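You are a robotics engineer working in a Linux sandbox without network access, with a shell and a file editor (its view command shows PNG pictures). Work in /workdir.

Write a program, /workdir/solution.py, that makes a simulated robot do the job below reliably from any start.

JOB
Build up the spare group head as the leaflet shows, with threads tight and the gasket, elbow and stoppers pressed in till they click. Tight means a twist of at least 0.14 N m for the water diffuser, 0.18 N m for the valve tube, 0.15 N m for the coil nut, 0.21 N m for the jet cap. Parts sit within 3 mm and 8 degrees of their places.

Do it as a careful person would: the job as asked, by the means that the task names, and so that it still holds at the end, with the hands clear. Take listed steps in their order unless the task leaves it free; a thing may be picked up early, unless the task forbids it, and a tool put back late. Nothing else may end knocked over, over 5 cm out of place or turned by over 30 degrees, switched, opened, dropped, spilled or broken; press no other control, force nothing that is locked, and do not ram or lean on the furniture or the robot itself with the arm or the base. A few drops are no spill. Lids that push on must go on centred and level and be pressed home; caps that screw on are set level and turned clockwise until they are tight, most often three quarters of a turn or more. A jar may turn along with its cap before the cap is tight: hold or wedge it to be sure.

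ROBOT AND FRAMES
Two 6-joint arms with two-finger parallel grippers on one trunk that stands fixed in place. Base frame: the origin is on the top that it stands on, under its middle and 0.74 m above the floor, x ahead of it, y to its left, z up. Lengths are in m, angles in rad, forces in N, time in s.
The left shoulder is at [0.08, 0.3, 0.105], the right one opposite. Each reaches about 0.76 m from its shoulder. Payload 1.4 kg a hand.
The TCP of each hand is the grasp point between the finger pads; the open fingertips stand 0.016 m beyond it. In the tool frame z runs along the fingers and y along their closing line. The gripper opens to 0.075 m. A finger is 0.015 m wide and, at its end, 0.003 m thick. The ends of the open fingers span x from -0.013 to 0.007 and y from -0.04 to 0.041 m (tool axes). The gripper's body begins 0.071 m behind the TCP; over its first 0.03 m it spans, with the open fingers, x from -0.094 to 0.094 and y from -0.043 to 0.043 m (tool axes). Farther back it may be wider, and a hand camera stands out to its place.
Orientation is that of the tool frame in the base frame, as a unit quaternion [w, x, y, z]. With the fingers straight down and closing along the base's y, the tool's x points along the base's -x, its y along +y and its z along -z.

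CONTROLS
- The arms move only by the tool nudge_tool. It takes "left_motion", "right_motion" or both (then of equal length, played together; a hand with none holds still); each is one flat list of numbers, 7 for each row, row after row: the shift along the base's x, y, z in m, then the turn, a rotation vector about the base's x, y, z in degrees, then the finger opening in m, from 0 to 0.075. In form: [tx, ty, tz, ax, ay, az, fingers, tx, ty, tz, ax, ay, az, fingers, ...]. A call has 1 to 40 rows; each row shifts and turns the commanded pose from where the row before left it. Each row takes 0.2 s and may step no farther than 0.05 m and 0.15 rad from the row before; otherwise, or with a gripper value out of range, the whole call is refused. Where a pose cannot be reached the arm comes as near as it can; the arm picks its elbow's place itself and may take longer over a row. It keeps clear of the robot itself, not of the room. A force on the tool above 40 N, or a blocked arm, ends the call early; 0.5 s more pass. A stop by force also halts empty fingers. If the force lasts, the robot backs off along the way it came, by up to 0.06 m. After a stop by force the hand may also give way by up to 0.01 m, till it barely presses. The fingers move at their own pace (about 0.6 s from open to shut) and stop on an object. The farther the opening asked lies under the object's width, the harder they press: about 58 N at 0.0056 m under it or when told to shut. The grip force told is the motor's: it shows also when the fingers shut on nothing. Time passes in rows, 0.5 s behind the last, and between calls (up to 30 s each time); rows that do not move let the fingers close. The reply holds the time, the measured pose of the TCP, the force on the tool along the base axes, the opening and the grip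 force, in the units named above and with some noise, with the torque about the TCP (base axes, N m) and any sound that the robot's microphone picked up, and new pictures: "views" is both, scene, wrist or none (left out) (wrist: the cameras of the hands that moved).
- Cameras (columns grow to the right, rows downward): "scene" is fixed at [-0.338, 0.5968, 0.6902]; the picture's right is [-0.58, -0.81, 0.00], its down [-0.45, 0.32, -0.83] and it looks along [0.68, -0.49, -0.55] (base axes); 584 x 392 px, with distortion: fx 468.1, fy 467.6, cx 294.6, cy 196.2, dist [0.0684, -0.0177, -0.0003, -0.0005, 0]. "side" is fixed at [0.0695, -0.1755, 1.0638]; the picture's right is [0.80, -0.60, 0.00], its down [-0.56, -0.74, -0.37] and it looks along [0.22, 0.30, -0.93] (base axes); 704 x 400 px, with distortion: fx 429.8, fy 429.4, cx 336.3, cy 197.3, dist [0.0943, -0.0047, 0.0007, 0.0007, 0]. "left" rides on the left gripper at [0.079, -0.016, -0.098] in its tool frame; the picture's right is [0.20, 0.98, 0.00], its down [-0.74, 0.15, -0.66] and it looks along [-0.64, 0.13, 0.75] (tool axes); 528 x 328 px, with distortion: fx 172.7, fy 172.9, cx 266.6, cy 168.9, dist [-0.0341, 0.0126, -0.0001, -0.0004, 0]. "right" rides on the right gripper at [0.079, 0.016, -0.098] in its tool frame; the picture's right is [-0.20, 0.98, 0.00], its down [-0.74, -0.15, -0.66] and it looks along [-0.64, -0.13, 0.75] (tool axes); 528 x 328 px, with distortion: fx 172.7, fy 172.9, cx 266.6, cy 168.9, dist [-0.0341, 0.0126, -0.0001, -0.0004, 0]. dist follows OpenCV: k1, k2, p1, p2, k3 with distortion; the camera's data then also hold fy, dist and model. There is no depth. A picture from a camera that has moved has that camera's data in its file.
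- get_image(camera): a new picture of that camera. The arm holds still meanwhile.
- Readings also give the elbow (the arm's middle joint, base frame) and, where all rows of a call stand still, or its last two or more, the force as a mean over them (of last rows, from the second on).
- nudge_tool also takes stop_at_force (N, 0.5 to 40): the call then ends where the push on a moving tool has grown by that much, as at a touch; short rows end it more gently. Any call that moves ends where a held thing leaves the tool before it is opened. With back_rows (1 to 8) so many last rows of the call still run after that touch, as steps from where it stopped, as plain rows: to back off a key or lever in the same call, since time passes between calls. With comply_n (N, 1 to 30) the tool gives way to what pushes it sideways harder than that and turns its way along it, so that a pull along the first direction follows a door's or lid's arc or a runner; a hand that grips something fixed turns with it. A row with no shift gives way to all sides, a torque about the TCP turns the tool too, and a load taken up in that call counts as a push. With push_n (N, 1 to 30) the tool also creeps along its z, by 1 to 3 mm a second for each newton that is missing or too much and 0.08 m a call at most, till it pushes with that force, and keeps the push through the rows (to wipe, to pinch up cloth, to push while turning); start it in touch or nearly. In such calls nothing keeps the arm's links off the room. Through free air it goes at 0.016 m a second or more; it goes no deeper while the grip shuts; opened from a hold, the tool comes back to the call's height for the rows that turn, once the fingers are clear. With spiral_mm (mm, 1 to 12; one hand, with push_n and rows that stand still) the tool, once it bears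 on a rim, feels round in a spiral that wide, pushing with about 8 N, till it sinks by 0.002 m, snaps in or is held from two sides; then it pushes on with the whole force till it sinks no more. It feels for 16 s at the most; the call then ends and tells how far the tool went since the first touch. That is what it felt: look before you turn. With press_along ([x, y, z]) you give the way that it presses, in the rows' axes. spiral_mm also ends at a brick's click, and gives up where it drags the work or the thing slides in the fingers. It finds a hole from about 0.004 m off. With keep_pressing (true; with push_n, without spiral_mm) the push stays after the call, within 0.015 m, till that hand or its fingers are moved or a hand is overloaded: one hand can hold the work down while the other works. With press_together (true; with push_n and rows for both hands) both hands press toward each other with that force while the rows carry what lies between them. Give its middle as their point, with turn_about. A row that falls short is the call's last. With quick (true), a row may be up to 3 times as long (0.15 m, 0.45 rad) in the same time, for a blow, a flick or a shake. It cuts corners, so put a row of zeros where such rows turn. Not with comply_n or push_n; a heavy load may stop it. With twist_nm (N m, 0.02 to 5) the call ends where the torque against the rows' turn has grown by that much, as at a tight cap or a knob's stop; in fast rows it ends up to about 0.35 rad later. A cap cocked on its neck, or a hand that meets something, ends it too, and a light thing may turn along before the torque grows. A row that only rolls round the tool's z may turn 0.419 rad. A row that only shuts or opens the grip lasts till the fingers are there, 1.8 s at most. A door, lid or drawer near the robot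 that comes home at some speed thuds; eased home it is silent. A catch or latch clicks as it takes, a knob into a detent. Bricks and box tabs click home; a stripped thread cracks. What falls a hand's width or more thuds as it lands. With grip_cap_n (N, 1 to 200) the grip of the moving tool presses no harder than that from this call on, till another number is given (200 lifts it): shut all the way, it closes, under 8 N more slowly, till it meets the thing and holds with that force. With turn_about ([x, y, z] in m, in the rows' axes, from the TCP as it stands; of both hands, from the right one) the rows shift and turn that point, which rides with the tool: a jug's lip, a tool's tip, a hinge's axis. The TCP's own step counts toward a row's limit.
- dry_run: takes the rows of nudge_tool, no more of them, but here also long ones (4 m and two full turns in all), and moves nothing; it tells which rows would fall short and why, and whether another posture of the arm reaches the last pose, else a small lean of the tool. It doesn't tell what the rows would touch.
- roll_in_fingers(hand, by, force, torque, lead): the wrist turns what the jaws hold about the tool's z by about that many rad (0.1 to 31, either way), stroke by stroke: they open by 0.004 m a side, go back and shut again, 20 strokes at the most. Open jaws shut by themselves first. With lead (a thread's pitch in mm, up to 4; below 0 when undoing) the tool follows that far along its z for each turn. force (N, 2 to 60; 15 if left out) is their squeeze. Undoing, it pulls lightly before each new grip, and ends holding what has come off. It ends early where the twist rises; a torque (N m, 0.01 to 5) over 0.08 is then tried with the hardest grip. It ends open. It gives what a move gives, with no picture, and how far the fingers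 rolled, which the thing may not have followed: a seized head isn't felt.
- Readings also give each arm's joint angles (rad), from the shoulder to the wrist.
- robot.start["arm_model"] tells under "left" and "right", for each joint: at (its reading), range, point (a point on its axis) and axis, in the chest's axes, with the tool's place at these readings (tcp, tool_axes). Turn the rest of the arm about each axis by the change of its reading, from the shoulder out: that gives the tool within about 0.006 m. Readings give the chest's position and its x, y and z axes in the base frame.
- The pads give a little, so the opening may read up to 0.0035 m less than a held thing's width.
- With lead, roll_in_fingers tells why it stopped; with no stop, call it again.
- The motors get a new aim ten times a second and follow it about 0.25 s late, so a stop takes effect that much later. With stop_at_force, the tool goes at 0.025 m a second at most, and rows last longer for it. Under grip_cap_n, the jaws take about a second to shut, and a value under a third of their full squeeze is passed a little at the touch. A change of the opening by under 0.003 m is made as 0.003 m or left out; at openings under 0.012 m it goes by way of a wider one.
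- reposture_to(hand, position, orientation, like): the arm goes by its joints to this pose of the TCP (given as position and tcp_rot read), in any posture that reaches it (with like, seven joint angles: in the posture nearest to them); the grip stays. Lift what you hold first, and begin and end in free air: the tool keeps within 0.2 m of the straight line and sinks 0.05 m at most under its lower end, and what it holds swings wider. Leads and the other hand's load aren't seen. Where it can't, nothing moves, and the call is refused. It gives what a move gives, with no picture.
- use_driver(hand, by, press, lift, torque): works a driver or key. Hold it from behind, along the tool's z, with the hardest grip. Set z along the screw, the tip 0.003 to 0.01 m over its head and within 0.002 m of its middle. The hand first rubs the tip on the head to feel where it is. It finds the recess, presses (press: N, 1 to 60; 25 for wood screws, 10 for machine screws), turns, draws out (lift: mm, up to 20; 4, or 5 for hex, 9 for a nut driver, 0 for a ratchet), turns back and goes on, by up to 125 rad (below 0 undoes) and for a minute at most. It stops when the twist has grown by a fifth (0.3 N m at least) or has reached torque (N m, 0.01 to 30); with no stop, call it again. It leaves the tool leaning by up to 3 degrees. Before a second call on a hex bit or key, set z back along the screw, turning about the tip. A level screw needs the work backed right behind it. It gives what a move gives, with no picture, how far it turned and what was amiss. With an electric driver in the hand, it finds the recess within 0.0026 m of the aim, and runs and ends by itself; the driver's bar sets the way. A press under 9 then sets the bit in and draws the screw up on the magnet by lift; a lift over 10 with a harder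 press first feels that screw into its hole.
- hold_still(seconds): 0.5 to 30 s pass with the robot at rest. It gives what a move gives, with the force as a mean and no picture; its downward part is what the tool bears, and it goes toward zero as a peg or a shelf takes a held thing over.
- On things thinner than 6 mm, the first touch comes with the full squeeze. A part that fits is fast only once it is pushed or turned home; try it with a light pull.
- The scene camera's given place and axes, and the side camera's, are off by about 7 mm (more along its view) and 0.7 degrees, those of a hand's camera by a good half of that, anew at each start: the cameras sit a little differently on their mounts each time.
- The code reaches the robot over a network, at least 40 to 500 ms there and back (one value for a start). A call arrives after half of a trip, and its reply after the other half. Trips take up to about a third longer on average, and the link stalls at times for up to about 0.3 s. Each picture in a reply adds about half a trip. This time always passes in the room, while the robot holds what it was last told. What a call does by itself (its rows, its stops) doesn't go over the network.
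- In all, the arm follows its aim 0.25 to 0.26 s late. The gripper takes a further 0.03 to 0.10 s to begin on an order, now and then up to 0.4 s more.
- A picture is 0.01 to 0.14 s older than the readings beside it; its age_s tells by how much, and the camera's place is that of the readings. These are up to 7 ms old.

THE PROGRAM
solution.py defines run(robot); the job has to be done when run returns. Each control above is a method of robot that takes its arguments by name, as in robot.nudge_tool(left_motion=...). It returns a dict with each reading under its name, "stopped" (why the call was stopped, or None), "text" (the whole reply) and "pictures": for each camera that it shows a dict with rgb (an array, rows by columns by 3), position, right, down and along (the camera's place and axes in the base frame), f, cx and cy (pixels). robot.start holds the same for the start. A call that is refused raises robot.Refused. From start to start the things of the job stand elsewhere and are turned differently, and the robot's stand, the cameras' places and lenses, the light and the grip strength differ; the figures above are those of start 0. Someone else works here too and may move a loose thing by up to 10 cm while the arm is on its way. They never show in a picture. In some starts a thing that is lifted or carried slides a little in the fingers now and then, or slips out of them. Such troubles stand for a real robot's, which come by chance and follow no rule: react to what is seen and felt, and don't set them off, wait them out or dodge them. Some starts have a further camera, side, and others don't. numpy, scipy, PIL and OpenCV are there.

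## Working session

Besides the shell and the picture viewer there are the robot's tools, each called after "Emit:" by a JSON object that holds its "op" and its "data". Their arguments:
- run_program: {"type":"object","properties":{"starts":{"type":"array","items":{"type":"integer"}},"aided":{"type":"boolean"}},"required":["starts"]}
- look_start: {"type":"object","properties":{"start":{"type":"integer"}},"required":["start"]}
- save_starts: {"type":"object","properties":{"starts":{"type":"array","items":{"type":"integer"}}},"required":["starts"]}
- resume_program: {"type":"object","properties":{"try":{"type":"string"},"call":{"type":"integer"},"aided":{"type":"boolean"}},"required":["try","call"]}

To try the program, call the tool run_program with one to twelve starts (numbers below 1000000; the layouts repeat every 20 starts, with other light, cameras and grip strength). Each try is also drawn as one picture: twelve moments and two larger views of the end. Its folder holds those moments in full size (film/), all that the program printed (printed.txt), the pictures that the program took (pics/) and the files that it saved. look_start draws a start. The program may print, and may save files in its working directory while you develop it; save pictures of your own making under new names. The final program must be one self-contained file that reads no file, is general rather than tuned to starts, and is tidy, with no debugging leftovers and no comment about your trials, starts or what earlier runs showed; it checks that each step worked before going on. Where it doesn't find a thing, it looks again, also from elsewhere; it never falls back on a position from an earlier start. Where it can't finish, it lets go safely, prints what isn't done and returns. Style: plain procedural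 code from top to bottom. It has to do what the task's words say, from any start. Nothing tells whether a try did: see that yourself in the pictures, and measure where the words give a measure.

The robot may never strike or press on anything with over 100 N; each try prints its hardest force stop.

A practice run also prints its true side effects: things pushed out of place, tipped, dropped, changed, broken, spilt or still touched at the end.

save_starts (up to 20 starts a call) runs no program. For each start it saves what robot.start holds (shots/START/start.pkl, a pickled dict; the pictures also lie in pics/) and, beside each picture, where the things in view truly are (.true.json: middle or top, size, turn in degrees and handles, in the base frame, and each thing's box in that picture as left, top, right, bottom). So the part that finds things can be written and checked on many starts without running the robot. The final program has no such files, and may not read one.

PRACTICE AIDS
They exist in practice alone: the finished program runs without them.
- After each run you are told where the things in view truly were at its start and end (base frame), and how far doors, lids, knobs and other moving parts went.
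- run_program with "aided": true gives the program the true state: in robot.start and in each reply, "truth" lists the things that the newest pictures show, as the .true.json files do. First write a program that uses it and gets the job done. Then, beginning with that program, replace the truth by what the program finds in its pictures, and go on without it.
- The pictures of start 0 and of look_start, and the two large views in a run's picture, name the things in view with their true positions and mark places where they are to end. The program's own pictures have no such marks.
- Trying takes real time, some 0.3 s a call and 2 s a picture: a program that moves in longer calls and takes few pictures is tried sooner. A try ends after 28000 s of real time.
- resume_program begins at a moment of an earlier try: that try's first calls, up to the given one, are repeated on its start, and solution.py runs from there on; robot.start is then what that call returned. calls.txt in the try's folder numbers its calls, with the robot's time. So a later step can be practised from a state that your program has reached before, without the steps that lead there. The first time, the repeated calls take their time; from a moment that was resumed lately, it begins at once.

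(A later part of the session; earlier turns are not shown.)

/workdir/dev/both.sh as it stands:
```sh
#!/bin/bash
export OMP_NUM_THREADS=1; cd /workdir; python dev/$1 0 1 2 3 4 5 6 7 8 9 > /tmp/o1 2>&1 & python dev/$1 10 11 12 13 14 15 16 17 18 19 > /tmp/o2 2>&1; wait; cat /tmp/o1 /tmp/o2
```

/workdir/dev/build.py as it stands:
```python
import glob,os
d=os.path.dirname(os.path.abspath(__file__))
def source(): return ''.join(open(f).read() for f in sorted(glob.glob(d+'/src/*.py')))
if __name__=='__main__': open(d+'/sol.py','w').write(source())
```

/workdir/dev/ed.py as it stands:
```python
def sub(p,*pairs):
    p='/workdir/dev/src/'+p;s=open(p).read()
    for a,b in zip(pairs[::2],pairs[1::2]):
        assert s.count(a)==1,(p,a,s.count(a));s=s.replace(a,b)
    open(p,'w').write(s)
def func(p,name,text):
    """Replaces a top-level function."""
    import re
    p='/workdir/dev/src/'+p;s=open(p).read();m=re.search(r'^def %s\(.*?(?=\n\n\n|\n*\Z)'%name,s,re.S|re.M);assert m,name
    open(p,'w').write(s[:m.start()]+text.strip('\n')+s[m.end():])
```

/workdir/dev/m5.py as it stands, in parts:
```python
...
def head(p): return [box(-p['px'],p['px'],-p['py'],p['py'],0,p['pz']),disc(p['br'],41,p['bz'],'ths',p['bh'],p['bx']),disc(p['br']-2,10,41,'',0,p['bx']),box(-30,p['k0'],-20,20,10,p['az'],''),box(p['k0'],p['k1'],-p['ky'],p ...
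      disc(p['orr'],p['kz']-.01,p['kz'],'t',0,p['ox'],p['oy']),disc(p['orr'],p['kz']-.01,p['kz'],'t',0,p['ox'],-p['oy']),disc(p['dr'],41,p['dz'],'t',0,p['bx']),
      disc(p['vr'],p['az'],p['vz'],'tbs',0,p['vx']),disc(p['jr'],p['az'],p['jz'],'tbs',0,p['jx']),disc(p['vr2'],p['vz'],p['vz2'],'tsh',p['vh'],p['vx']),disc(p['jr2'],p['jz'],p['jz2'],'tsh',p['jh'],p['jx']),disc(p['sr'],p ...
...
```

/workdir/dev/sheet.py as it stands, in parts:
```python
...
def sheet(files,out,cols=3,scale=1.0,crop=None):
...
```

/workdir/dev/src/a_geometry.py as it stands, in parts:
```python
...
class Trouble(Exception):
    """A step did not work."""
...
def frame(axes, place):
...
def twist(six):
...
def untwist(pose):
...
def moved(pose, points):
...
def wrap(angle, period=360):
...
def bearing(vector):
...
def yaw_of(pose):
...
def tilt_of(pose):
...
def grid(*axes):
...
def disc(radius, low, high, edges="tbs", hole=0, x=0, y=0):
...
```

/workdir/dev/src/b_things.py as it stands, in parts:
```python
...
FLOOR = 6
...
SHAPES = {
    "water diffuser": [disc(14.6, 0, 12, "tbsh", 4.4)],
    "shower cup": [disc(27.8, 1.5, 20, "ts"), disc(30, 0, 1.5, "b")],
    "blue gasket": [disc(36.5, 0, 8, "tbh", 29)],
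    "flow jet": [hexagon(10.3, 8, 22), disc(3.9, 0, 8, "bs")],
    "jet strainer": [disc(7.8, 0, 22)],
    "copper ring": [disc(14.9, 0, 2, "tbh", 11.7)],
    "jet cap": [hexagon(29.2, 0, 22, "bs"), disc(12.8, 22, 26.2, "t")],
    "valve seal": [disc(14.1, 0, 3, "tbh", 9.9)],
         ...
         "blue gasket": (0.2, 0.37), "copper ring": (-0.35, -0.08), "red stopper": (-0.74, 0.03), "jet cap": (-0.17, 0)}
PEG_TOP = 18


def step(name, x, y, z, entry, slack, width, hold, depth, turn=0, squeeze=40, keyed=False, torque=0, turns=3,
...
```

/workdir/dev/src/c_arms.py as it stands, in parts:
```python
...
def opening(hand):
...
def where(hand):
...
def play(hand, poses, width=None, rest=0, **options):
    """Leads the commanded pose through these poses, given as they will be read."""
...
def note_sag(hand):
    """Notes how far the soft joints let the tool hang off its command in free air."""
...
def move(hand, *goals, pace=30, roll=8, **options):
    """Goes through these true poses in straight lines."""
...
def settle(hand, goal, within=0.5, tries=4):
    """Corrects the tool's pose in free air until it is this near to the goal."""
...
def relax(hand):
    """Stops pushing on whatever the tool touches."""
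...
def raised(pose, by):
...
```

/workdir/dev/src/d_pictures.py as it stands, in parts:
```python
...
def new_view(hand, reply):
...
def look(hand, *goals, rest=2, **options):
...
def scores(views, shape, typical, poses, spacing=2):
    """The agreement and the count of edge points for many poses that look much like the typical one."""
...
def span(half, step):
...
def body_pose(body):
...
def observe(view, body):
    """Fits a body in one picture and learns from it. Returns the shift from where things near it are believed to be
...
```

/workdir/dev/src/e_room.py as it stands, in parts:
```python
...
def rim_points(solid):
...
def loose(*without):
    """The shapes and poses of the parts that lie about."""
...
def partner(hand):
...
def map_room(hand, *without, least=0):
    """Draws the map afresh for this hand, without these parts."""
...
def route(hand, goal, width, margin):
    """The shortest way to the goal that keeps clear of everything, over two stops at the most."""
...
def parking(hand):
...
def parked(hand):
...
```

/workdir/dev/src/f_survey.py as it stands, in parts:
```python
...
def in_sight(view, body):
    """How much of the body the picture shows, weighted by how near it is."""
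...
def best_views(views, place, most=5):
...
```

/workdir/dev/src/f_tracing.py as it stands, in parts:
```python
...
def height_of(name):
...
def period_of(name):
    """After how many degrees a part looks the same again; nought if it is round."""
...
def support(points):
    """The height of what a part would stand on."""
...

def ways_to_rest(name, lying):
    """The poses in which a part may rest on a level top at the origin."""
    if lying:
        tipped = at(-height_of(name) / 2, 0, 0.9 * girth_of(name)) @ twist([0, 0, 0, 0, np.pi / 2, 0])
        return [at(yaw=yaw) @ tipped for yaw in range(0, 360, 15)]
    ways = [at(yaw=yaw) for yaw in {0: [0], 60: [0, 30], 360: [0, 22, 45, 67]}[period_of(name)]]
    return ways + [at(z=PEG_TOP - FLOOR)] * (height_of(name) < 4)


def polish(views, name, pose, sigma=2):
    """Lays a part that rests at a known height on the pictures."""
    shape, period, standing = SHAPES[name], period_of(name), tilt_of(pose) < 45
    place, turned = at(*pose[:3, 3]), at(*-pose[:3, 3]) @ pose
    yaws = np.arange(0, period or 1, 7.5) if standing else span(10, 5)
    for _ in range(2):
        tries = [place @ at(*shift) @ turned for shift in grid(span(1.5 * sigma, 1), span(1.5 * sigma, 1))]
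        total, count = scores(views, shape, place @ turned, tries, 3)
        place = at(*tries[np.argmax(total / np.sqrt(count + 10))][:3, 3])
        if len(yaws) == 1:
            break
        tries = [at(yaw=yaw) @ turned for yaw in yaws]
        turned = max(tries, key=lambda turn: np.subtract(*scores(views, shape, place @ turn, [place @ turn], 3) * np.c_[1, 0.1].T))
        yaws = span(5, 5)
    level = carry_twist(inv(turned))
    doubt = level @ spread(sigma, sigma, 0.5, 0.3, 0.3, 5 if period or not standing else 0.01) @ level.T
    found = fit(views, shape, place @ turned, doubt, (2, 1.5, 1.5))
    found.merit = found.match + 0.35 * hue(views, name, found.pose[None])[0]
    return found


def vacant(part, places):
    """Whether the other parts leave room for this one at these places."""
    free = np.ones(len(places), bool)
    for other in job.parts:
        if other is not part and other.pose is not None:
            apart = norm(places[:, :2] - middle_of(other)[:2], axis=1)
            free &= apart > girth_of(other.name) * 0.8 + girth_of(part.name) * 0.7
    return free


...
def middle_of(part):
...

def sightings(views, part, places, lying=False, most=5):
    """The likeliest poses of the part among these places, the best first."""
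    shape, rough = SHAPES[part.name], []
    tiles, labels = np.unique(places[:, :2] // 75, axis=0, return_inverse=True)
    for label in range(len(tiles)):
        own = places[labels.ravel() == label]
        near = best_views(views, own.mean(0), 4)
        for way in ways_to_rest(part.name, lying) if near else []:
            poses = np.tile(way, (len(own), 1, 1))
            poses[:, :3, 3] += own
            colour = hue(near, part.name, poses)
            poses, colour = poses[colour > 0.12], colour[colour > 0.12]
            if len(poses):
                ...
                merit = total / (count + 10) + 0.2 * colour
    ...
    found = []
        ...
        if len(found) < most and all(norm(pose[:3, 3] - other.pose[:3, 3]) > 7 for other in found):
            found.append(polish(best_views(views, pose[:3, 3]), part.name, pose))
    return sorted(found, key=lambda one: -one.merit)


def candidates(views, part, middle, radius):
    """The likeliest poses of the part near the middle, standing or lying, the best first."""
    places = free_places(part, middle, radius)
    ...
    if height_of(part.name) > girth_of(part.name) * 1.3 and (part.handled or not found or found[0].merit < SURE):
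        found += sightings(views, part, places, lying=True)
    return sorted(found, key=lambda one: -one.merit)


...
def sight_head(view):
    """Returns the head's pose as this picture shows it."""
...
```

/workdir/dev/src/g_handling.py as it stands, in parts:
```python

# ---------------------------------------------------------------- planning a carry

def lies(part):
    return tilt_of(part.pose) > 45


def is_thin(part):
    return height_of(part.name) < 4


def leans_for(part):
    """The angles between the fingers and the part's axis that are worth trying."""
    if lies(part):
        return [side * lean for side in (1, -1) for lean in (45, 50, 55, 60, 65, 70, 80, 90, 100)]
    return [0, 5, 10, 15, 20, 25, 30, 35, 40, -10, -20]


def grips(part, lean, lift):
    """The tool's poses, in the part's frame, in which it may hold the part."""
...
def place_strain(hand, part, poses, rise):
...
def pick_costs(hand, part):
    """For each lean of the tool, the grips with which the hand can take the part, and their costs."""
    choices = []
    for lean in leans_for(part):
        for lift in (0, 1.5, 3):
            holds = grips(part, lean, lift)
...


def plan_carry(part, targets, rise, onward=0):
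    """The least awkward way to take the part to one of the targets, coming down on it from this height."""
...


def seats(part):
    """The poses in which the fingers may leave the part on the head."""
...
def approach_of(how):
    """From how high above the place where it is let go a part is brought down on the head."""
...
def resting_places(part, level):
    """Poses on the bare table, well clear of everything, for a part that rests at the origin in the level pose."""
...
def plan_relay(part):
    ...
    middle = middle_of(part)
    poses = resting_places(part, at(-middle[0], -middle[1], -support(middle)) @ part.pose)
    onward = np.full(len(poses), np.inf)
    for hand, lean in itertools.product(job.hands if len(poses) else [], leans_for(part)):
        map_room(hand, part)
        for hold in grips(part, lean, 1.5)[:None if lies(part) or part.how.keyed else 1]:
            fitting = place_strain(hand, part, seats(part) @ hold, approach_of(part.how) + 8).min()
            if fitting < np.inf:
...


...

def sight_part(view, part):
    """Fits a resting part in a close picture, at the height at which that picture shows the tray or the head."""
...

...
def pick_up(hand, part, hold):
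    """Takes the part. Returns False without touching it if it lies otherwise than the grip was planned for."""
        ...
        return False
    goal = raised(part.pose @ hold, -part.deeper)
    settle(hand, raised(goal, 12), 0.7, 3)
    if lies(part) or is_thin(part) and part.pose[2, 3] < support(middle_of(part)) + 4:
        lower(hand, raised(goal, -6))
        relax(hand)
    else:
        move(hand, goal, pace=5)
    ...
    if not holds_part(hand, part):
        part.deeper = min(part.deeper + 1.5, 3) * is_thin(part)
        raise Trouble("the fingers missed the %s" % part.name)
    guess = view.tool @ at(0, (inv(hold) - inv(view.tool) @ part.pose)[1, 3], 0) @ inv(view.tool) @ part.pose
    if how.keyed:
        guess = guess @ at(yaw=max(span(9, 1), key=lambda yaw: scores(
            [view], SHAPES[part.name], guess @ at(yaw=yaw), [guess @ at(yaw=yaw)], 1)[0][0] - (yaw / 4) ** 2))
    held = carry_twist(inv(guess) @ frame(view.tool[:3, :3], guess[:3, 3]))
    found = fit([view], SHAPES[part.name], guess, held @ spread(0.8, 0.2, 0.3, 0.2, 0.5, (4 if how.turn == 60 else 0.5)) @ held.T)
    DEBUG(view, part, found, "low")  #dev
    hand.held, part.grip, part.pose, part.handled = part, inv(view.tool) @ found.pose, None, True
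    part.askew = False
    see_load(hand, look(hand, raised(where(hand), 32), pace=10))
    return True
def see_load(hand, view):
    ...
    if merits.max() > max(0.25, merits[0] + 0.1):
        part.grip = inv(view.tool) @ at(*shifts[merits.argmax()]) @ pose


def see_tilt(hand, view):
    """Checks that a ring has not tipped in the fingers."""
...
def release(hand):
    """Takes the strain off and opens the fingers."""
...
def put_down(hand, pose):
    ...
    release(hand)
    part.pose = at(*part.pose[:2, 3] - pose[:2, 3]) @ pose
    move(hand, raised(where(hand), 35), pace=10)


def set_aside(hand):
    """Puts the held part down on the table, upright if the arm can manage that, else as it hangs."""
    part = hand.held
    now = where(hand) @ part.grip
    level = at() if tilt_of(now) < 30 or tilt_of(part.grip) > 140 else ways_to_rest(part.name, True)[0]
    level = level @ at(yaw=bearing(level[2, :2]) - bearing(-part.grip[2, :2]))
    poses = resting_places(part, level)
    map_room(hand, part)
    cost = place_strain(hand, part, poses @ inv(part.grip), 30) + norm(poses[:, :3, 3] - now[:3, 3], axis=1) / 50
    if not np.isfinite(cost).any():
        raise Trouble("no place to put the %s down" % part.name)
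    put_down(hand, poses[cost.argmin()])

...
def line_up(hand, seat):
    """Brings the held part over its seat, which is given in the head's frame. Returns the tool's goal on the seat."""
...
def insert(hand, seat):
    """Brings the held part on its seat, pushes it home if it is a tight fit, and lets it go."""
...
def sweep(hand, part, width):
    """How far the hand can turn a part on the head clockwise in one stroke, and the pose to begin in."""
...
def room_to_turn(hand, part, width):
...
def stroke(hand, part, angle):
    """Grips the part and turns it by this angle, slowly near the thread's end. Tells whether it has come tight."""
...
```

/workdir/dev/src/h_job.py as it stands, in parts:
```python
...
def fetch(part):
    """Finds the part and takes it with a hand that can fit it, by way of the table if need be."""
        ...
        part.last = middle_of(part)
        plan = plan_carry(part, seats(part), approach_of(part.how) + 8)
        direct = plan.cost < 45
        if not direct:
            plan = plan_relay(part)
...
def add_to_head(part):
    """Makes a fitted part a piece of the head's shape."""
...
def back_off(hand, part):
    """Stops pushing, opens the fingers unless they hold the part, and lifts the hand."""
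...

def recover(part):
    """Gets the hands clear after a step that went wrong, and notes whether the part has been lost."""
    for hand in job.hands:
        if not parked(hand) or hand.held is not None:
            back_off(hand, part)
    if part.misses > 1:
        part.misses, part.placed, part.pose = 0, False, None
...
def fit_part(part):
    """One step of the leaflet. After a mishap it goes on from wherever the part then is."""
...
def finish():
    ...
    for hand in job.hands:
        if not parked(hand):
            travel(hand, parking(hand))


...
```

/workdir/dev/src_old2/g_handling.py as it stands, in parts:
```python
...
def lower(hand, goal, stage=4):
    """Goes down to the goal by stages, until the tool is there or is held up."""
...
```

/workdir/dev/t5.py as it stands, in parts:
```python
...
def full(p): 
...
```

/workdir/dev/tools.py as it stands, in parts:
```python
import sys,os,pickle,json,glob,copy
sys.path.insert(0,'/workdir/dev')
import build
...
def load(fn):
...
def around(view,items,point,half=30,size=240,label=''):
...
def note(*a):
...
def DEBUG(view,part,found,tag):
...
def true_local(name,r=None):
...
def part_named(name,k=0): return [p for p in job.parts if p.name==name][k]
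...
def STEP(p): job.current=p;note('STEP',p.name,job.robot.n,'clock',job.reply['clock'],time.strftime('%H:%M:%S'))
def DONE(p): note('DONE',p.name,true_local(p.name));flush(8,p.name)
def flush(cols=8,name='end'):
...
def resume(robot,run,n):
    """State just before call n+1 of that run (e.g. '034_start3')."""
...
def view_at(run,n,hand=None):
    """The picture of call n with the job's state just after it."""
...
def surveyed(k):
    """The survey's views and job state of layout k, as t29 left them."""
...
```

```bash
cd /workdir; cp -r dev/src dev/src_old4; cat > /tmp/e.py <<'E'
import sys; sys.path.insert(0,'/workdir/dev')
from ed import *
func('e_room.py','travel','''
def travel(hand, goal, width=None, alone=False, **options):
    """Takes the hand to the goal by a clear way, after parking the other one."""
    if not alone:
        park(partner(hand))
    widest = opening(hand) if width is None else max(width, opening(hand))
    for least, margin in ((32, 2), (0, 1)):
        map_room(hand, hand.held, least=least)
        stops = route(hand, goal, widest, margin)
        if stops:
            note_sag(hand)
            return move(hand, *[stop for stop in stops[:-1] for _ in range(2)], goal, width=width, **options)
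    raise Trouble("no clear way for the %s arm" % hand.name)


def park(hand):
    if not parked(hand):
        travel(hand, parking(hand), alone=True)
''')
sub('h_job.py','''        if not parked(hand):
            travel(hand, parking(hand))
''','''        park(hand)
''','''    for hand in job.hands:
        back_off(hand, part)
    raise Trouble(reason)''','''    back_off_both(part)
    raise Trouble(reason)''','''def recover(part):
    """Gets the hands clear after a step that went wrong, and notes whether the part has been lost."""
    for hand in job.hands:
        if not parked(hand) or hand.held is not None:
            back_off(hand, part)
''','''def back_off_both(part):
    for hand in job.hands:
        if not parked(hand) or hand.held is not None:
            back_off(hand, part)


def recover(part):
    """Gets the hands clear after a step that went wrong, and notes whether the part has been lost."""
    back_off_both(part)
''')
sub('b_things.py','''disc(12.8, 22, 26.2, "t")]''','''disc(12.8, 22, 26.2, "t"), disc(10.2, 0, 0.1, "b")]''',
'PEG_TOP = 18\n','''PEG_TOP = 18
TOP_HEAVY = ["flow jet", "jet cap", "red stopper"]
''')
func('f_tracing.py','ways_to_rest','''
def resting(name, tilt):
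    """The pose of a part that is tipped by this angle and rests on a level top, with its middle over the origin."""
    pose = twist([0, 0, 0, 0, np.radians(tilt), 0]) @ at(z=-height_of(name) / 2)
    return raised(pose, -min(moved(pose, rim_points(solid))[:, 2].min() for solid in SHAPES[name]))


def on_its_side(name):
    return resting(name, 98 if name == "valve tube" else 90)


def ways_to_rest(name, tumbled):
    """The poses in which a part may rest on a level top at the origin."""
    ways = [at(yaw=yaw) for yaw in {0: [0], 60: [0, 30], 360: [0, 22, 45, 67]}[period_of(name)]]
    if tumbled:
        return ([at(yaw=yaw) @ on_its_side(name) for yaw in range(0, 360, 15)]
                + [way @ resting(name, 180) for way in ways if name in TOP_HEAVY])
    return ways + [at(z=PEG_TOP - FLOOR)] * (height_of(name) < 4)
''')
sub('f_tracing.py','tilt_of(pose) < 45\n','abs(pose[2, 2]) > 0.7\n','places, lying=False, most=5','places, tumbled=False, most=5','ways_to_rest(part.name, lying)','ways_to_rest(part.name, tumbled)','lying=True','tumbled=True',
'standing or lying, the best','upright or tumbled, the best')
E
python /tmp/e.py; cat > dev/t38.py <<'E'
# upright against flipped in pick views
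import sys; sys.path.insert(0,'/workdir/dev')
from tools import *
import re
for run in sys.argv[1:]:
    log=load('/workdir/runs/'+run+'/log.pkl');snaps=dict(load('/workdir/runs/'+run+'/snaps.pkl'));txt=open('/workdir/runs/'+run+'/notes.txt').read()
    steps_=[(int(n),nm) for nm,n in re.findall(r'STEP (\D+) (\d+)',txt)];out=[]
    for a in map(int,re.findall(r' plan (\d+)',txt)):
        nm=[s for n,s in steps_ if n<=a][-1]
        if nm not in TOP_HEAVY: continue
        n=[n for n,_,kw,r in log if n>a and r['pictures']][0];v=view_at(run,n);p=snaps[n]['parts'][0]
        if p.pose is None or p.name!=nm: continue
        v.blockers=[];up=polish([v],nm,p.pose,4);dn=polish([v],nm,p.pose@resting(nm,180),4)
        out.append('%s %.2f/%.2f %.0f/%.0f'%(nm[-3:],up.match,dn.match,up.total,dn.total))
    print(run,*out,sep=' | ')
E
python dev/t38.py 034_start1 034_start2 034_start5 038_start0 038_start3 038_start4 038_start7 038_start8 038_start9
```

```text
034_start1 | jet 0.43/0.36 33/30 | jet 0.40/0.35 30/29 | cap 0.33/0.23 39/36 | per 0.64/0.52 39/45 | per 0.61/0.51 37/45
034_start2 | jet 0.39/0.29 30/26 | cap 0.33/0.23 41/40 | per 0.53/0.37 38/32 | per 0.49/0.31 37/27
034_start5 | jet 0.38/0.29 27/23 | cap 0.29/0.20 35/32 | per 0.65/0.52 42/44 | per 0.61/0.50 38/43
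038_start0 | jet 0.46/0.36 33/29 | cap 0.35/0.20 41/33 | per 0.62/0.52 38/46 | per 0.61/0.52 37/46
038_start3 | jet 0.37/0.30 27/24 | cap 0.36/0.25 43/38 | per 0.61/0.50 38/45 | per 0.54/0.55 34/49 | per 0.51/0.51 31/45 | per 0.48/0.49 29/44 | per 0.46/0.47 28/40 | per 0.46/0.47 27/41 | per 0.46/0.47 28/41 | per 0.46/0.47 28/42
038_start4 | jet 0.29/0.32 23/27 | jet 0.39/0.30 30/26 | cap 0.40/0.25 46/43 | per 0.50/0.21 39/19 | per 0.52/0.35 39/30
038_start7 | jet 0.44/0.33 33/28 | cap 0.45/0.30 54/48 | per 0.62/0.49 38/43 | per 0.61/0.51 37/45
038_start8 | jet 0.30/0.24 23/21 | cap 0.33/0.25 42/45 | per 0.52/0.31 40/28 | per 0.55/0.45 34/39
038_start9 | jet 0.34/0.24 27/22 | cap 0.34/0.19 42/31
```

```bash
cd /workdir; python - <<'E'
s=open('dev/t38.py').read()
s=s.replace("out.append('%s %.2f/%.2f %.0f/%.0f'%(nm[-3:],up.match,dn.match,up.total,dn.total))","""S=[SimpleNamespace(**{**vars(q),'edges':''}) for q in SHAPES[nm][:-1]]+SHAPES[nm][-1:];t,c=scores([v],S,dn.pose,[dn.pose])
        out.append('%s %.2f %.2f'%(nm[-3:],up.match-dn.match,t[0]/(c[0]+1)))
        if run[-1] in '34': DBG.append(around(v,[(SHAPES[nm],dn.pose)],middle_of(p),24,240,out[-1]))""")+"sheet(DBG,'/tmp/z.png',8)\n"
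open('dev/t38.py','w').write(s)
E
python dev/t38.py 034_start1 034_start2 034_start5 038_start0 038_start3 038_start4 038_start7 038_start8 038_start9
```

```text
034_start1 | jet 0.07 0.32 | jet 0.05 0.26 | cap 0.10 0.20 | per 0.12 0.14 | per 0.10 0.16
034_start2 | jet 0.10 0.17 | cap 0.10 0.01 | per 0.16 -0.05 | per 0.17 -0.08
034_start5 | jet 0.09 0.33 | cap 0.09 0.17 | per 0.13 0.16 | per 0.11 0.17
038_start0 | jet 0.10 0.23 | cap 0.14 -0.05 | per 0.10 0.17 | per 0.10 0.17
038_start3 | jet 0.07 0.23 | cap 0.11 0.21 | per 0.11 0.17 | per -0.01 0.39 | per 0.00 0.44 | per -0.01 0.26 | per -0.00 0.25 | per -0.01 0.25 | per -0.01 0.26 | per -0.01 0.24
038_start4 | jet -0.03 0.11 | jet 0.09 0.02 | cap 0.15 0.24 | per 0.29 0.19 | per 0.17 -0.10
038_start7 | jet 0.11 0.15 | cap 0.15 0.29 | per 0.13 0.16 | per 0.10 0.18
038_start8 | jet 0.06 0.30 | cap 0.07 0.24 | per 0.21 -0.09 | per 0.10 0.12
038_start9 | jet 0.10 0.25 | cap 0.16 0.36
```

View /tmp/z.png

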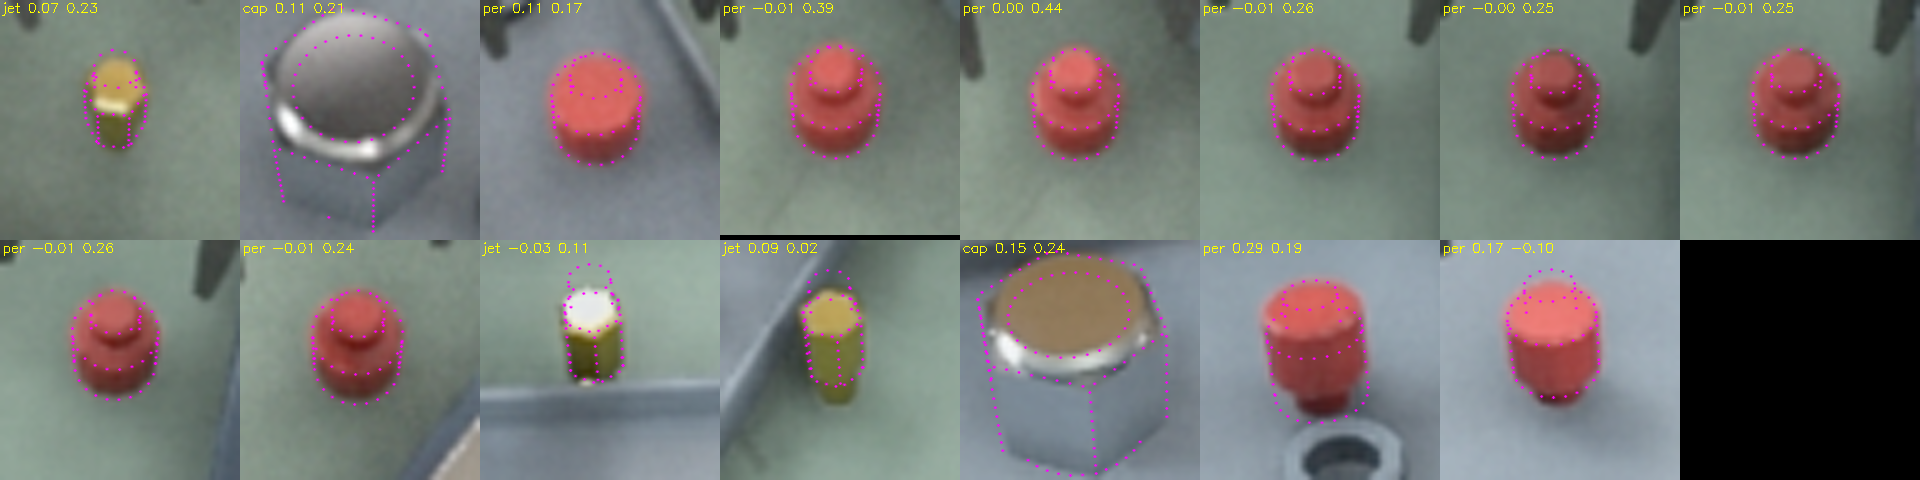

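```bash
cd /workdir; cat > dev/t39.py <<'E'
# upright against flipped in survey views
import sys; sys.path.insert(0,'/workdir/dev')
from tools import *
for k in map(int,sys.argv[1:]):
    views,T=surveyed(k);out=[]
    for p in job.parts:
        if p.name in TOP_HEAVY and p.pose is not None and not lies(p):
            vs=best_views(views,p.pose[:3,3]);nm=p.name;P=at(*p.pose[:2,3],support(p.pose[:3,3]),yaw_of(p.pose))
            up=polish(vs,nm,P,2);dn=polish(vs,nm,P@resting(nm,180),2)
            out.append('%s%d %.2f %+.2f %+.0f%%'%(nm[-3:],len(vs),up.match,up.match-dn.match,100*(up.total/dn.total-1)))
    print(k,*out,sep=' | ')
E
dev/both.sh t39.py
```

```text
0 | jet5 0.41 +0.12 +17% | cap5 0.29 +0.10 +12% | per5 0.69 +0.35 +39% | per5 0.65 +0.32 +37%
1 | jet5 0.45 +0.14 +22% | cap5 0.34 +0.13 +27% | per5 0.67 +0.33 +40% | per5 0.62 +0.29 +40%
2 | jet5 0.39 +0.10 +9% | cap5 0.30 +0.08 +9% | per5 0.70 +0.35 +36% | per5 0.59 +0.23 +16%
3 | jet5 0.37 +0.10 +20% | cap5 0.25 +0.07 +8% | per5 0.65 +0.32 +39% | per5 0.55 +0.02 -29%
4 | jet5 0.37 +0.14 +39% | cap5 0.33 +0.12 +16% | per5 0.65 +0.30 +29% | per5 0.62 +0.34 +56%
5 | jet5 0.38 +0.10 +2% | cap5 0.35 +0.19 +64% | per5 0.64 +0.30 +37% | per5 0.56 +0.22 +9%
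6 | cap5 0.28 +0.09 +9% | per5 0.69 +0.32 +33% | per5 0.69 +0.30 +19%
7 | jet5 0.44 +0.16 +41% | cap5 0.33 +0.07 -6% | per5 0.64 +0.31 +33% | per5 0.63 +0.33 +41%
8 | jet5 0.35 +0.12 +29% | cap5 0.36 +0.15 +28% | per5 0.59 +0.29 +31% | per5 0.62 +0.29 +46%
9 | jet5 0.31 +0.15 +61% | cap5 0.36 +0.11 +6% | per5 0.63 +0.37 +59% | per5 0.60 +0.23 +29%
10 | jet5 0.34 +0.10 +18% | cap5 0.29 +0.09 +8% | per5 0.68 +0.33 +34% | per5 0.60 +0.20 +4%
11 | jet5 0.40 +0.08 +1% | cap5 0.33 +0.14 +33% | per5 0.65 +0.27 +24% | per5 0.64 +0.33 +44%
12 | jet5 0.33 +0.07 +8% | cap5 0.33 +0.12 +18% | per5 0.62 +0.33 +54% | per5 0.58 +0.19 +17%
13 | jet5 0.38 +0.09 +7% | cap5 0.28 +0.07 +6% | per5 0.58 +0.20 +5% | per5 0.57 +0.24 +22%
14 | jet5 0.39 +0.09 +10% | cap5 0.28 +0.08 +8% | per5 0.60 +0.28 +26% | per5 0.48 +0.22 +48%
15 | jet5 0.38 +0.05 -6% | cap5 0.36 +0.10 +5% | per5 0.62 +0.25 +18% | per5 0.59 +0.29 +48%
16 | cap5 0.25 +0.05 -6% | per5 0.69 +0.27 +11% | per5 0.64 +0.25 +7%
17 | jet5 0.39 +0.07 +2% | cap5 0.33 +0.06 -6% | per5 0.69 +0.30 +24% | per5 0.59 +0.24 +30%
18 | jet5 0.39 +0.13 +21% | cap5 0.26 +0.07 +10% | per5 0.69 +0.33 +27% | per5 0.69 +0.34 +34%
19 | cap5 0.29 +0.13 +39% | per5 0.61 +0.27 +26% | per5 0.59 +0.21 +15%
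```

```bash
cd /workdir; cat > /tmp/e.py <<'E'
import sys; sys.path.insert(0,'/workdir/dev')
from ed import *
sub('f_tracing.py','''    yaws = np.arange(0, period or 1, 7.5) if standing else span(10, 5)
''','''    yaws = wrap(np.arange(0, period or 1, 7.5), period or 1) if standing else span(10, 5)
''','''def vacant(part''','''def either_way_up(views, name, pose):
    """Lays a part on the pictures; one that can stand on its head is tried both ways up."""
    poses = [pose]
    if name in TOP_HEAVY and abs(pose[2, 2]) > 0.7:
        poses.append(pose @ resting(name, 180))
    return max((polish(views, name, one) for one in poses), key=lambda found: found.match * found.total ** 2 / (abs(found.total) + 1))


def vacant(part''','found.append(polish(best_views(views, pose[:3, 3]), part.name, pose))','found.append(either_way_up(best_views(views, pose[:3, 3]), part.name, pose))',
'found.match * found.total ** 2 / (abs(found.total) + 1)','found.total / np.sqrt(found.count + 10)')
g='g_handling.py'
func(g,'lies','''
def lies(part):
    return abs(part.pose[2, 2]) < 0.7


def upturned(part):
    return part.pose[2, 2] <= -0.7
''')
sub(g,'''    if lies(part):
        return [side * lean''','''    if upturned(part):
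        return [side * lean for side in (1, -1) for lean in (140, 146, 152)]
    if lies(part):
        return [side * lean''','for lift in (0, 1.5, 3):','for lift in (0, 1.5, 3, 4.5):')
func(g,'plan_carry','''
def tipped_under(name, tilt, hold):
    """A part's pose on a level top, tipped by this angle and spun so that the grip is above it."""
    return resting(name, tilt) @ at(yaw=-bearing(hold[:2, 2]))


def plan_carry(part, targets, rise, onward=0):
    """The least awkward way to take the part to one of the targets, coming down on it from this height.
    An upturned part is tipped only so far that it falls on its side there."""
    best = SimpleNamespace(cost=np.inf)
    for hand in job.hands:
        map_room(hand, part)
        for pick, hold in pick_costs(hand, part):
            if pick < best.cost:
                ends = targets @ inv(on_its_side(part.name)) @ tipped_under(part.name, TOPPLE, hold) if upturned(part) else targets
                cost = pick + place_strain(hand, part, ends @ hold, rise) + onward
                if cost.min() < best.cost:
                    best = SimpleNamespace(cost=cost.min(), hand=hand, hold=hold, target=ends[cost.argmin()])
    return best
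''')
sub(g,'''planning a carry

''','''planning a carry

TOPPLE = 112


''','''    poses = resting_places(part, at(-middle[0], -middle[1], -support(middle)) @ part.pose)
    onward = np.full(len(poses), np.inf)
    for hand, lean in itertools.product(job.hands if len(poses) else [], leans_for(part)):
        map_room(hand, part)
        for hold in grips(part, lean, 1.5)[:None if lies(part) or part.how.keyed else 1]:
''','''    level = on_its_side(part.name) if upturned(part) else at(-middle[0], -middle[1], -support(middle)) @ part.pose
    later, poses = SimpleNamespace(how=part.how, pose=level), resting_places(part, level)
    onward = np.full(len(poses), np.inf)
    for hand, lean in itertools.product(job.hands if len(poses) else [], leans_for(later)):
        map_room(hand, part)
        for hold in grips(later, lean, 3 if is_thin(part) else 1.5)[:None if lies(later) or part.how.keyed else 1]:
''')
func(g,'sight_part','''
def refit(view, part, guess):
    """Fits a resting part in a close picture; it may have shifted and turned."""
    view.blockers = loose(part)
    found = polish([view], part.name, guess, 4)
    if found.match < 0.35:
        farther = polish([view], part.name, guess, 10)
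        found = farther if farther.match > found.match + 0.15 else found
    found.turn = np.degrees(untwist(found.pose @ inv(guess))[5])
    found.pose = at(*found.pose[:3, 3], found.turn) @ frame(guess[:3, :3], 0)
    return found


def sight_part(view, part):
    """Fits a resting part at the height at which the same picture shows the tray or the head."""
    body = max(BODIES, key=lambda body: in_sight(view, body))
    view.blockers = loose(part)
    shift = observe(view, body) if in_sight(view, body) > 0.1 else None
    place = part.pose[:3, 3]
    return refit(view, part, part.pose if shift is None else at(*moved(shift, place) - place) @ part.pose)


def vote_yaw(view, part, pose):
    """Adds this picture's say on how a keyed part is turned to that of the earlier ones. Returns the correction."""
    yaws, shifts = span(12, 1), [at(*shift) for shift in grid(span(1, 0.5), span(1, 0.5))]
    for index, yaw in enumerate(yaws):
        turned = pose @ at(yaw=yaw)
        total, count = scores([view], SHAPES[part.name], turned, turned @ shifts, 1)
        part.votes[index] += (total - count / 10).max()
    best = yaws[part.votes.argmax()]
    part.votes = np.roll(part.votes, -best)
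    return at(yaw=best)


def tips_over_foot(part, tool, width):
    """How far the fingertips are above the part's lowest point."""
    tips = [[x, side * width / 2, z] for x, z in ((0, TIP), (7, 10), (-7, 7.4)) for side in (1, -1)]
    return moved(tool, tips)[:, 2].min() - min(moved(part.pose, rim_points(solid))[:, 2].min() for solid in SHAPES[part.name])


def feel_top(hand, part, hold):
    """Stands the open fingertips on the top beside a low part, which tells its true height, and centres them on it."""
    for again in range(3):
        if again:
            settle(hand, raised(part.pose @ hold, 5), 0.7, 3)
        lower(hand, raised(part.pose @ hold, -12), 4, 7.5)
        view = look(hand)
        part.pose = raised(part.pose, tips_over_foot(part, view.tool, view.width))
        found = refit(view, part, part.pose)
        DEBUG(view, part, found, "feel")  #dev
        part.pose = found.pose if found.match > 0.2 else part.pose
        if norm((part.pose @ hold - view.tool)[:2, 3]) < 1.5 + again / 2:
            break
''')
sub(g,'''    goal = raised(part.pose @ hold, -part.deeper)
    settle(hand, raised(goal, 12), 0.7, 3)
    if lies(part) or is_thin(part) and part.pose[2, 3] < support(middle_of(part)) + 4:
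        lower(hand, raised(goal, -6))
        relax(hand)
''','''    if how.keyed:
        part.votes = np.zeros(25)
        part.pose = part.pose @ vote_yaw(view, part, part.pose)
    goal = raised(part.pose @ hold, -part.deeper)
    settle(hand, raised(goal, 12), 0.7, 3)
    on_peg = is_thin(part) and part.pose[2, 3] > support(middle_of(part)) + 6
    if tips_over_foot(part, goal, how.width) < 4 and not on_peg and (is_thin(part) or tilt_of(part.pose) > 45):
        feel_top(hand, part, hold)
''','''        guess = guess @ at(yaw=max(span(9, 1), key=lambda yaw: scores(
            [view], SHAPES[part.name], guess @ at(yaw=yaw), [guess @ at(yaw=yaw)], 1)[0][0] - (yaw / 4) ** 2))
''','''        guess = guess @ vote_yaw(view, part, guess)
''','''        part.grip = inv(view.tool) @ at(*shifts[merits.argmax()]) @ pose
''','''        part.grip = inv(view.tool) @ at(*shifts[merits.argmax()]) @ pose
    if part.how.keyed:
        part.grip = part.grip @ vote_yaw(view, part, view.tool @ part.grip)
''','''    part.pose = at(*part.pose[:2, 3] - pose[:2, 3]) @ pose
''','''    part.pose = at(*part.pose[:2, 3] - pose[:2, 3]) @ pose if tilt_of(pose) < 30 else None
''','part.deeper = min(part.deeper + 1.5, 3) * is_thin(part)','part.deeper = min(part.deeper + 1.5, 3) * on_peg')
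func(g,'set_aside','''
def set_aside(hand):
    """Puts the held part down on the table, upright if the arm can manage that."""
    part, hold = hand.held, inv(hand.held.grip)
    for tilt in (0, 90, TOPPLE, 180):
        poses = resting_places(part, tipped_under(part.name, tilt, hold))
        map_room(hand, part)
        cost = place_strain(hand, part, poses @ hold, 30) + norm(poses[:, :3, 3] - where(hand)[:3, 3], axis=1) / 50
        if np.isfinite(cost).any():
            return put_down(hand, poses[cost.argmin()])
    raise Trouble("there is no place to put the %s down" % part.name)
''')
func(g,'screw','''
def hover(part, rise, width):
    """Brings the open hand that has most room to turn over a part on the head. Returns it, and the seat as it sees it."""
    seat = body_pose("head") @ part.how.seat
    part.pose = raised(seat, rise)
    hand = max(job.hands, key=lambda hand: sweep(hand, part, width).worth - norm(where(hand)[:3, 3] - seat[:3, 3]) / 10)
    above = max(25, part.how.entry - part.how.seat[2, 3] - rise + 8)
    view = new_view(hand, travel(hand, raised(room_to_turn(hand, part, width).start, above), width, rest=2, views="wrist"))
    view.blockers = [(SHAPES[part.name], part.pose)] + loose(part)
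    seat = sight_head(view) @ part.how.seat
    part.pose = raised(seat, rise)
    settle(hand, raised(room_to_turn(hand, part, width).start, 12), 1, 2)
    return hand, seat


def centre(part):
    """Shuts the fingers on a ring and its seat, which is just as wide, from two sides, so that it drops over the boss."""
    width = part.how.width + 16
    hand, seat = hover(part, 0, width)
    plan, pivot = room_to_turn(hand, part, width), at(*seat[:3, 3])
    for angle in (0, 90) if plan.stroke >= 90 else (0, plan.stroke) * 2:
        goal = pivot @ at(yaw=-angle) @ inv(pivot) @ plan.start
        move(hand, raised(goal, 1), pace=30, roll=15)
        settle(hand, goal, 1, 3)
        play(hand, [], 0, rest=6, grip_cap_n=25)
        note("  centre", job.robot.n, angle, round(opening(hand), 1), true_local(part.name))  #dev
        play(hand, [], width, rest=3)
    note("  centred", true_local(part.name))  #dev
    return hand


def screw(part):
    """Turns a part that sits on its thread clockwise, stroke by stroke, until it is tight. Returns the hand."""
    how, width, lead = part.how, part.how.width + 12, part.how.drop / part.how.thread
    last, stalls = max(how.thread, part.turned) + 600, 0
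    hand, seat = hover(part, max(0, how.drop - lead * part.turned), width)
    while part.turned < last:
        part.pose = raised(seat, max(0, how.drop - lead * part.turned))
        plan = room_to_turn(hand, part, width)
        move(hand, raised(plan.start, 1), pace=44, roll=22)
        settle(hand, plan.start, 1, 3)
        stalls = stalls + 1 if stroke(hand, part, plan.stroke) else 0
        if stalls > (0 if part.turned > how.thread - 100 else 2):
            note("  tight after", round(part.turned))  #dev
            return hand
    raise Trouble("the %s did not come tight" % part.name)
''')
sub('h_job.py','''        plan = plan_carry(part, seats(part), approach_of(part.how) + 8)
        direct = plan.cost < 45
''','''        plan = None if upturned(part) else plan_carry(part, seats(part), approach_of(part.how) + 8)
        direct = plan is not None and plan.cost < 45
''')
E
python /tmp/e.py; grep -n "STEP" runs/038_start0/notes.txt | cut -c1-60; cat > solution.py <<'E'
import sys; sys.path.insert(0,'/workdir/dev')
import tools
from tools import *
def run(robot):
    resume(robot,'038_start0',N)
    try:
        rng=np.random.default_rng(1)
        for name in ('copper ring','valve seal'):
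            p=part_named(name);STEP(p)
            if name=='valve seal':
                q=part_named('jet cap');STEP(q);fit_part(q);DONE(q);STEP(p)
            for k in range(3):
                try:
                    hand,seat=fetch(p);set_aside(hand)
                except Trouble as e: note('TROUBLE',e,true_local(name));recover(p)
            hand,seat=fetch(p)
            for k in range(5):
                goal=line_up(hand,seat);a=rng.uniform(0,360);off=at(*moved(at(yaw=a),[2.5+k/3,0,0]))
                settle(hand,raised(off@goal,approach_of(p.how)),.5)
                if name=='copper ring': lower(hand,raised(off@goal,10),4,7)
                lower(hand,raised(off@goal,-3),2.5,4.5);note('  LET GO',true_local(name))
                release(hand);move(hand,raised(where(hand),30),pace=10);note('  HANGS',true_local(name))
                hand=centre(p);job.reply['truth']=look(hand) and job.reply['truth'];note('  RESULT',true_local(name))
                if k==4 or name=='valve seal': break
                hold=inv(p.pose)@where(hand)
                move(hand,raised(where(hand),30),pace=10);p.seen_closely=True
                pick_up(hand,p,hold);seat=p.how.seat@at(yaw=yaw_of(inv(body_pose('head'))@where(hand)@p.grip))
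            move(hand,raised(where(hand),30),pace=10)
            if name=='copper ring': add_to_head(p)
            DONE(p)
    except Exception: note('FAILED',traceback.format_exc()[-1200:])
    finally: flush()
E
N=$(grep "STEP copper ring" runs/038_start0/notes.txt | awk '{print $4}'); sed -i "s/,N)/,$N)/" solution.py; echo $N
```

```text
17:STEP water diffuser 22 clock 56.6 13:26:25
48:STEP shower cup 100 clock 201.4 13:29:16
73:STEP blue gasket 126 clock 238.8 13:30:01
102:STEP flow jet 165 clock 292.1 13:31:03
127:STEP jet strainer 194 clock 332.1 13:31:45
152:STEP copper ring 220 clock 372.3 13:32:34
183:STEP jet cap 252 clock 416.3 13:33:49
214:STEP valve seal 318 clock 519.2 13:37:03
246:STEP valve plunger 352 clock 577.0 13:39:45
282:STEP valve tube 386 clock 641.1 13:41:27
313:STEP solenoid coil 453 clock 749.9 13:46:46
348:STEP coil washer 485 clock 793.3 13:47:58
378:STEP coil nut 518 clock 839.2 13:49:55
413:STEP drain elbow 608 clock 990.1 13:57:20
442:STEP red stopper 641 clock 1033.3 13:58:54
468:STEP red stopper 672 clock 1075.9 14:00:09
220
```

Emit:
{"op": "resume_program", "data": {"try": "038_start0", "call": 220, "aided": true}}

```text
start 0: the program ran to its end; ended at 484 s after 93 calls; force stops 1, the hardest at 40 N; side effects: none; picture: runs/039_start0/film.png
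truly, at the start (base frame, m): spare group head middle [0.276, 0.053, 0.028], turned -164.0 degrees; shower cup middle [0.253, 0.437, 0.016], turned -90.0 degrees; valve seal middle [0.243, 0.36, 0.02], turned -90.0 degrees; valve plunger middle [0.298, 0.504, 0.014], turned 43.0 degrees; solenoid coil middle [0.354, 0.325, 0.024], turned -90.0 degrees; coil washer middle [0.246, -0.117, 0.019], turned -90.0 degrees; flow jet middle [0.286, -0.18, 0.017], turned 25.0 degrees; jet strainer middle [0.315, -0.344, 0.011], turned 28.0 degrees; copper ring middle [0.356, -0.18, 0.019], turned -90.0 degrees; water diffuser middle [0.246, 0.303, 0.012], turned -90.0 degrees; blue gasket middle [0.343, 0.433, 0.01], turned -90.0 degrees; valve tube middle [0.301, 0.3, 0.041], turned -90.0 degrees; coil nut middle [0.301, -0.117, 0.011], turned -90.0 degrees; drain elbow middle [0.358, -0.117, 0.017], turned -90.0 degrees; jet cap middle [0.365, -0.236, 0.019], turned 144.0 degrees; red stopper middle [0.272, -0.241, 0.016], turned -131.0 degrees
truly, at the end (base frame, m): spare group head middle [0.276, 0.053, 0.028], turned -164.0 degrees; shower cup middle [0.345, 0.073, 0.05], turned -165.0 degrees; valve seal middle [0.243, 0.36, 0.02], turned -90.0 degrees; valve plunger middle [0.298, 0.504, 0.014], turned 43.0 degrees; solenoid coil middle [0.354, 0.325, 0.024], turned -90.0 degrees; coil washer middle [0.246, -0.117, 0.019], turned -90.0 degrees; flow jet middle [0.215, 0.036, 0.051], turned 25.0 degrees; jet strainer middle [0.215, 0.035, 0.059], turned 123.0 degrees; copper ring middle [0.352, -0.022, 0.001], turned -101.0 degrees; water diffuser middle [0.345, 0.073, 0.05], turned -124.0 degrees; blue gasket middle [0.345, 0.073, 0.046], turned -119.0 degrees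; valve tube middle [0.301, 0.3, 0.041], turned -90.0 degrees; coil nut middle [0.301, -0.117, 0.011], turned -90.0 degrees; drain elbow middle [0.358, -0.117, 0.017], turned -90.0 degrees; jet cap middle [0.365, -0.236, 0.019], turned 144.0 degrees; red stopper middle [0.272, -0.241, 0.016], turned -132.0 degrees
```

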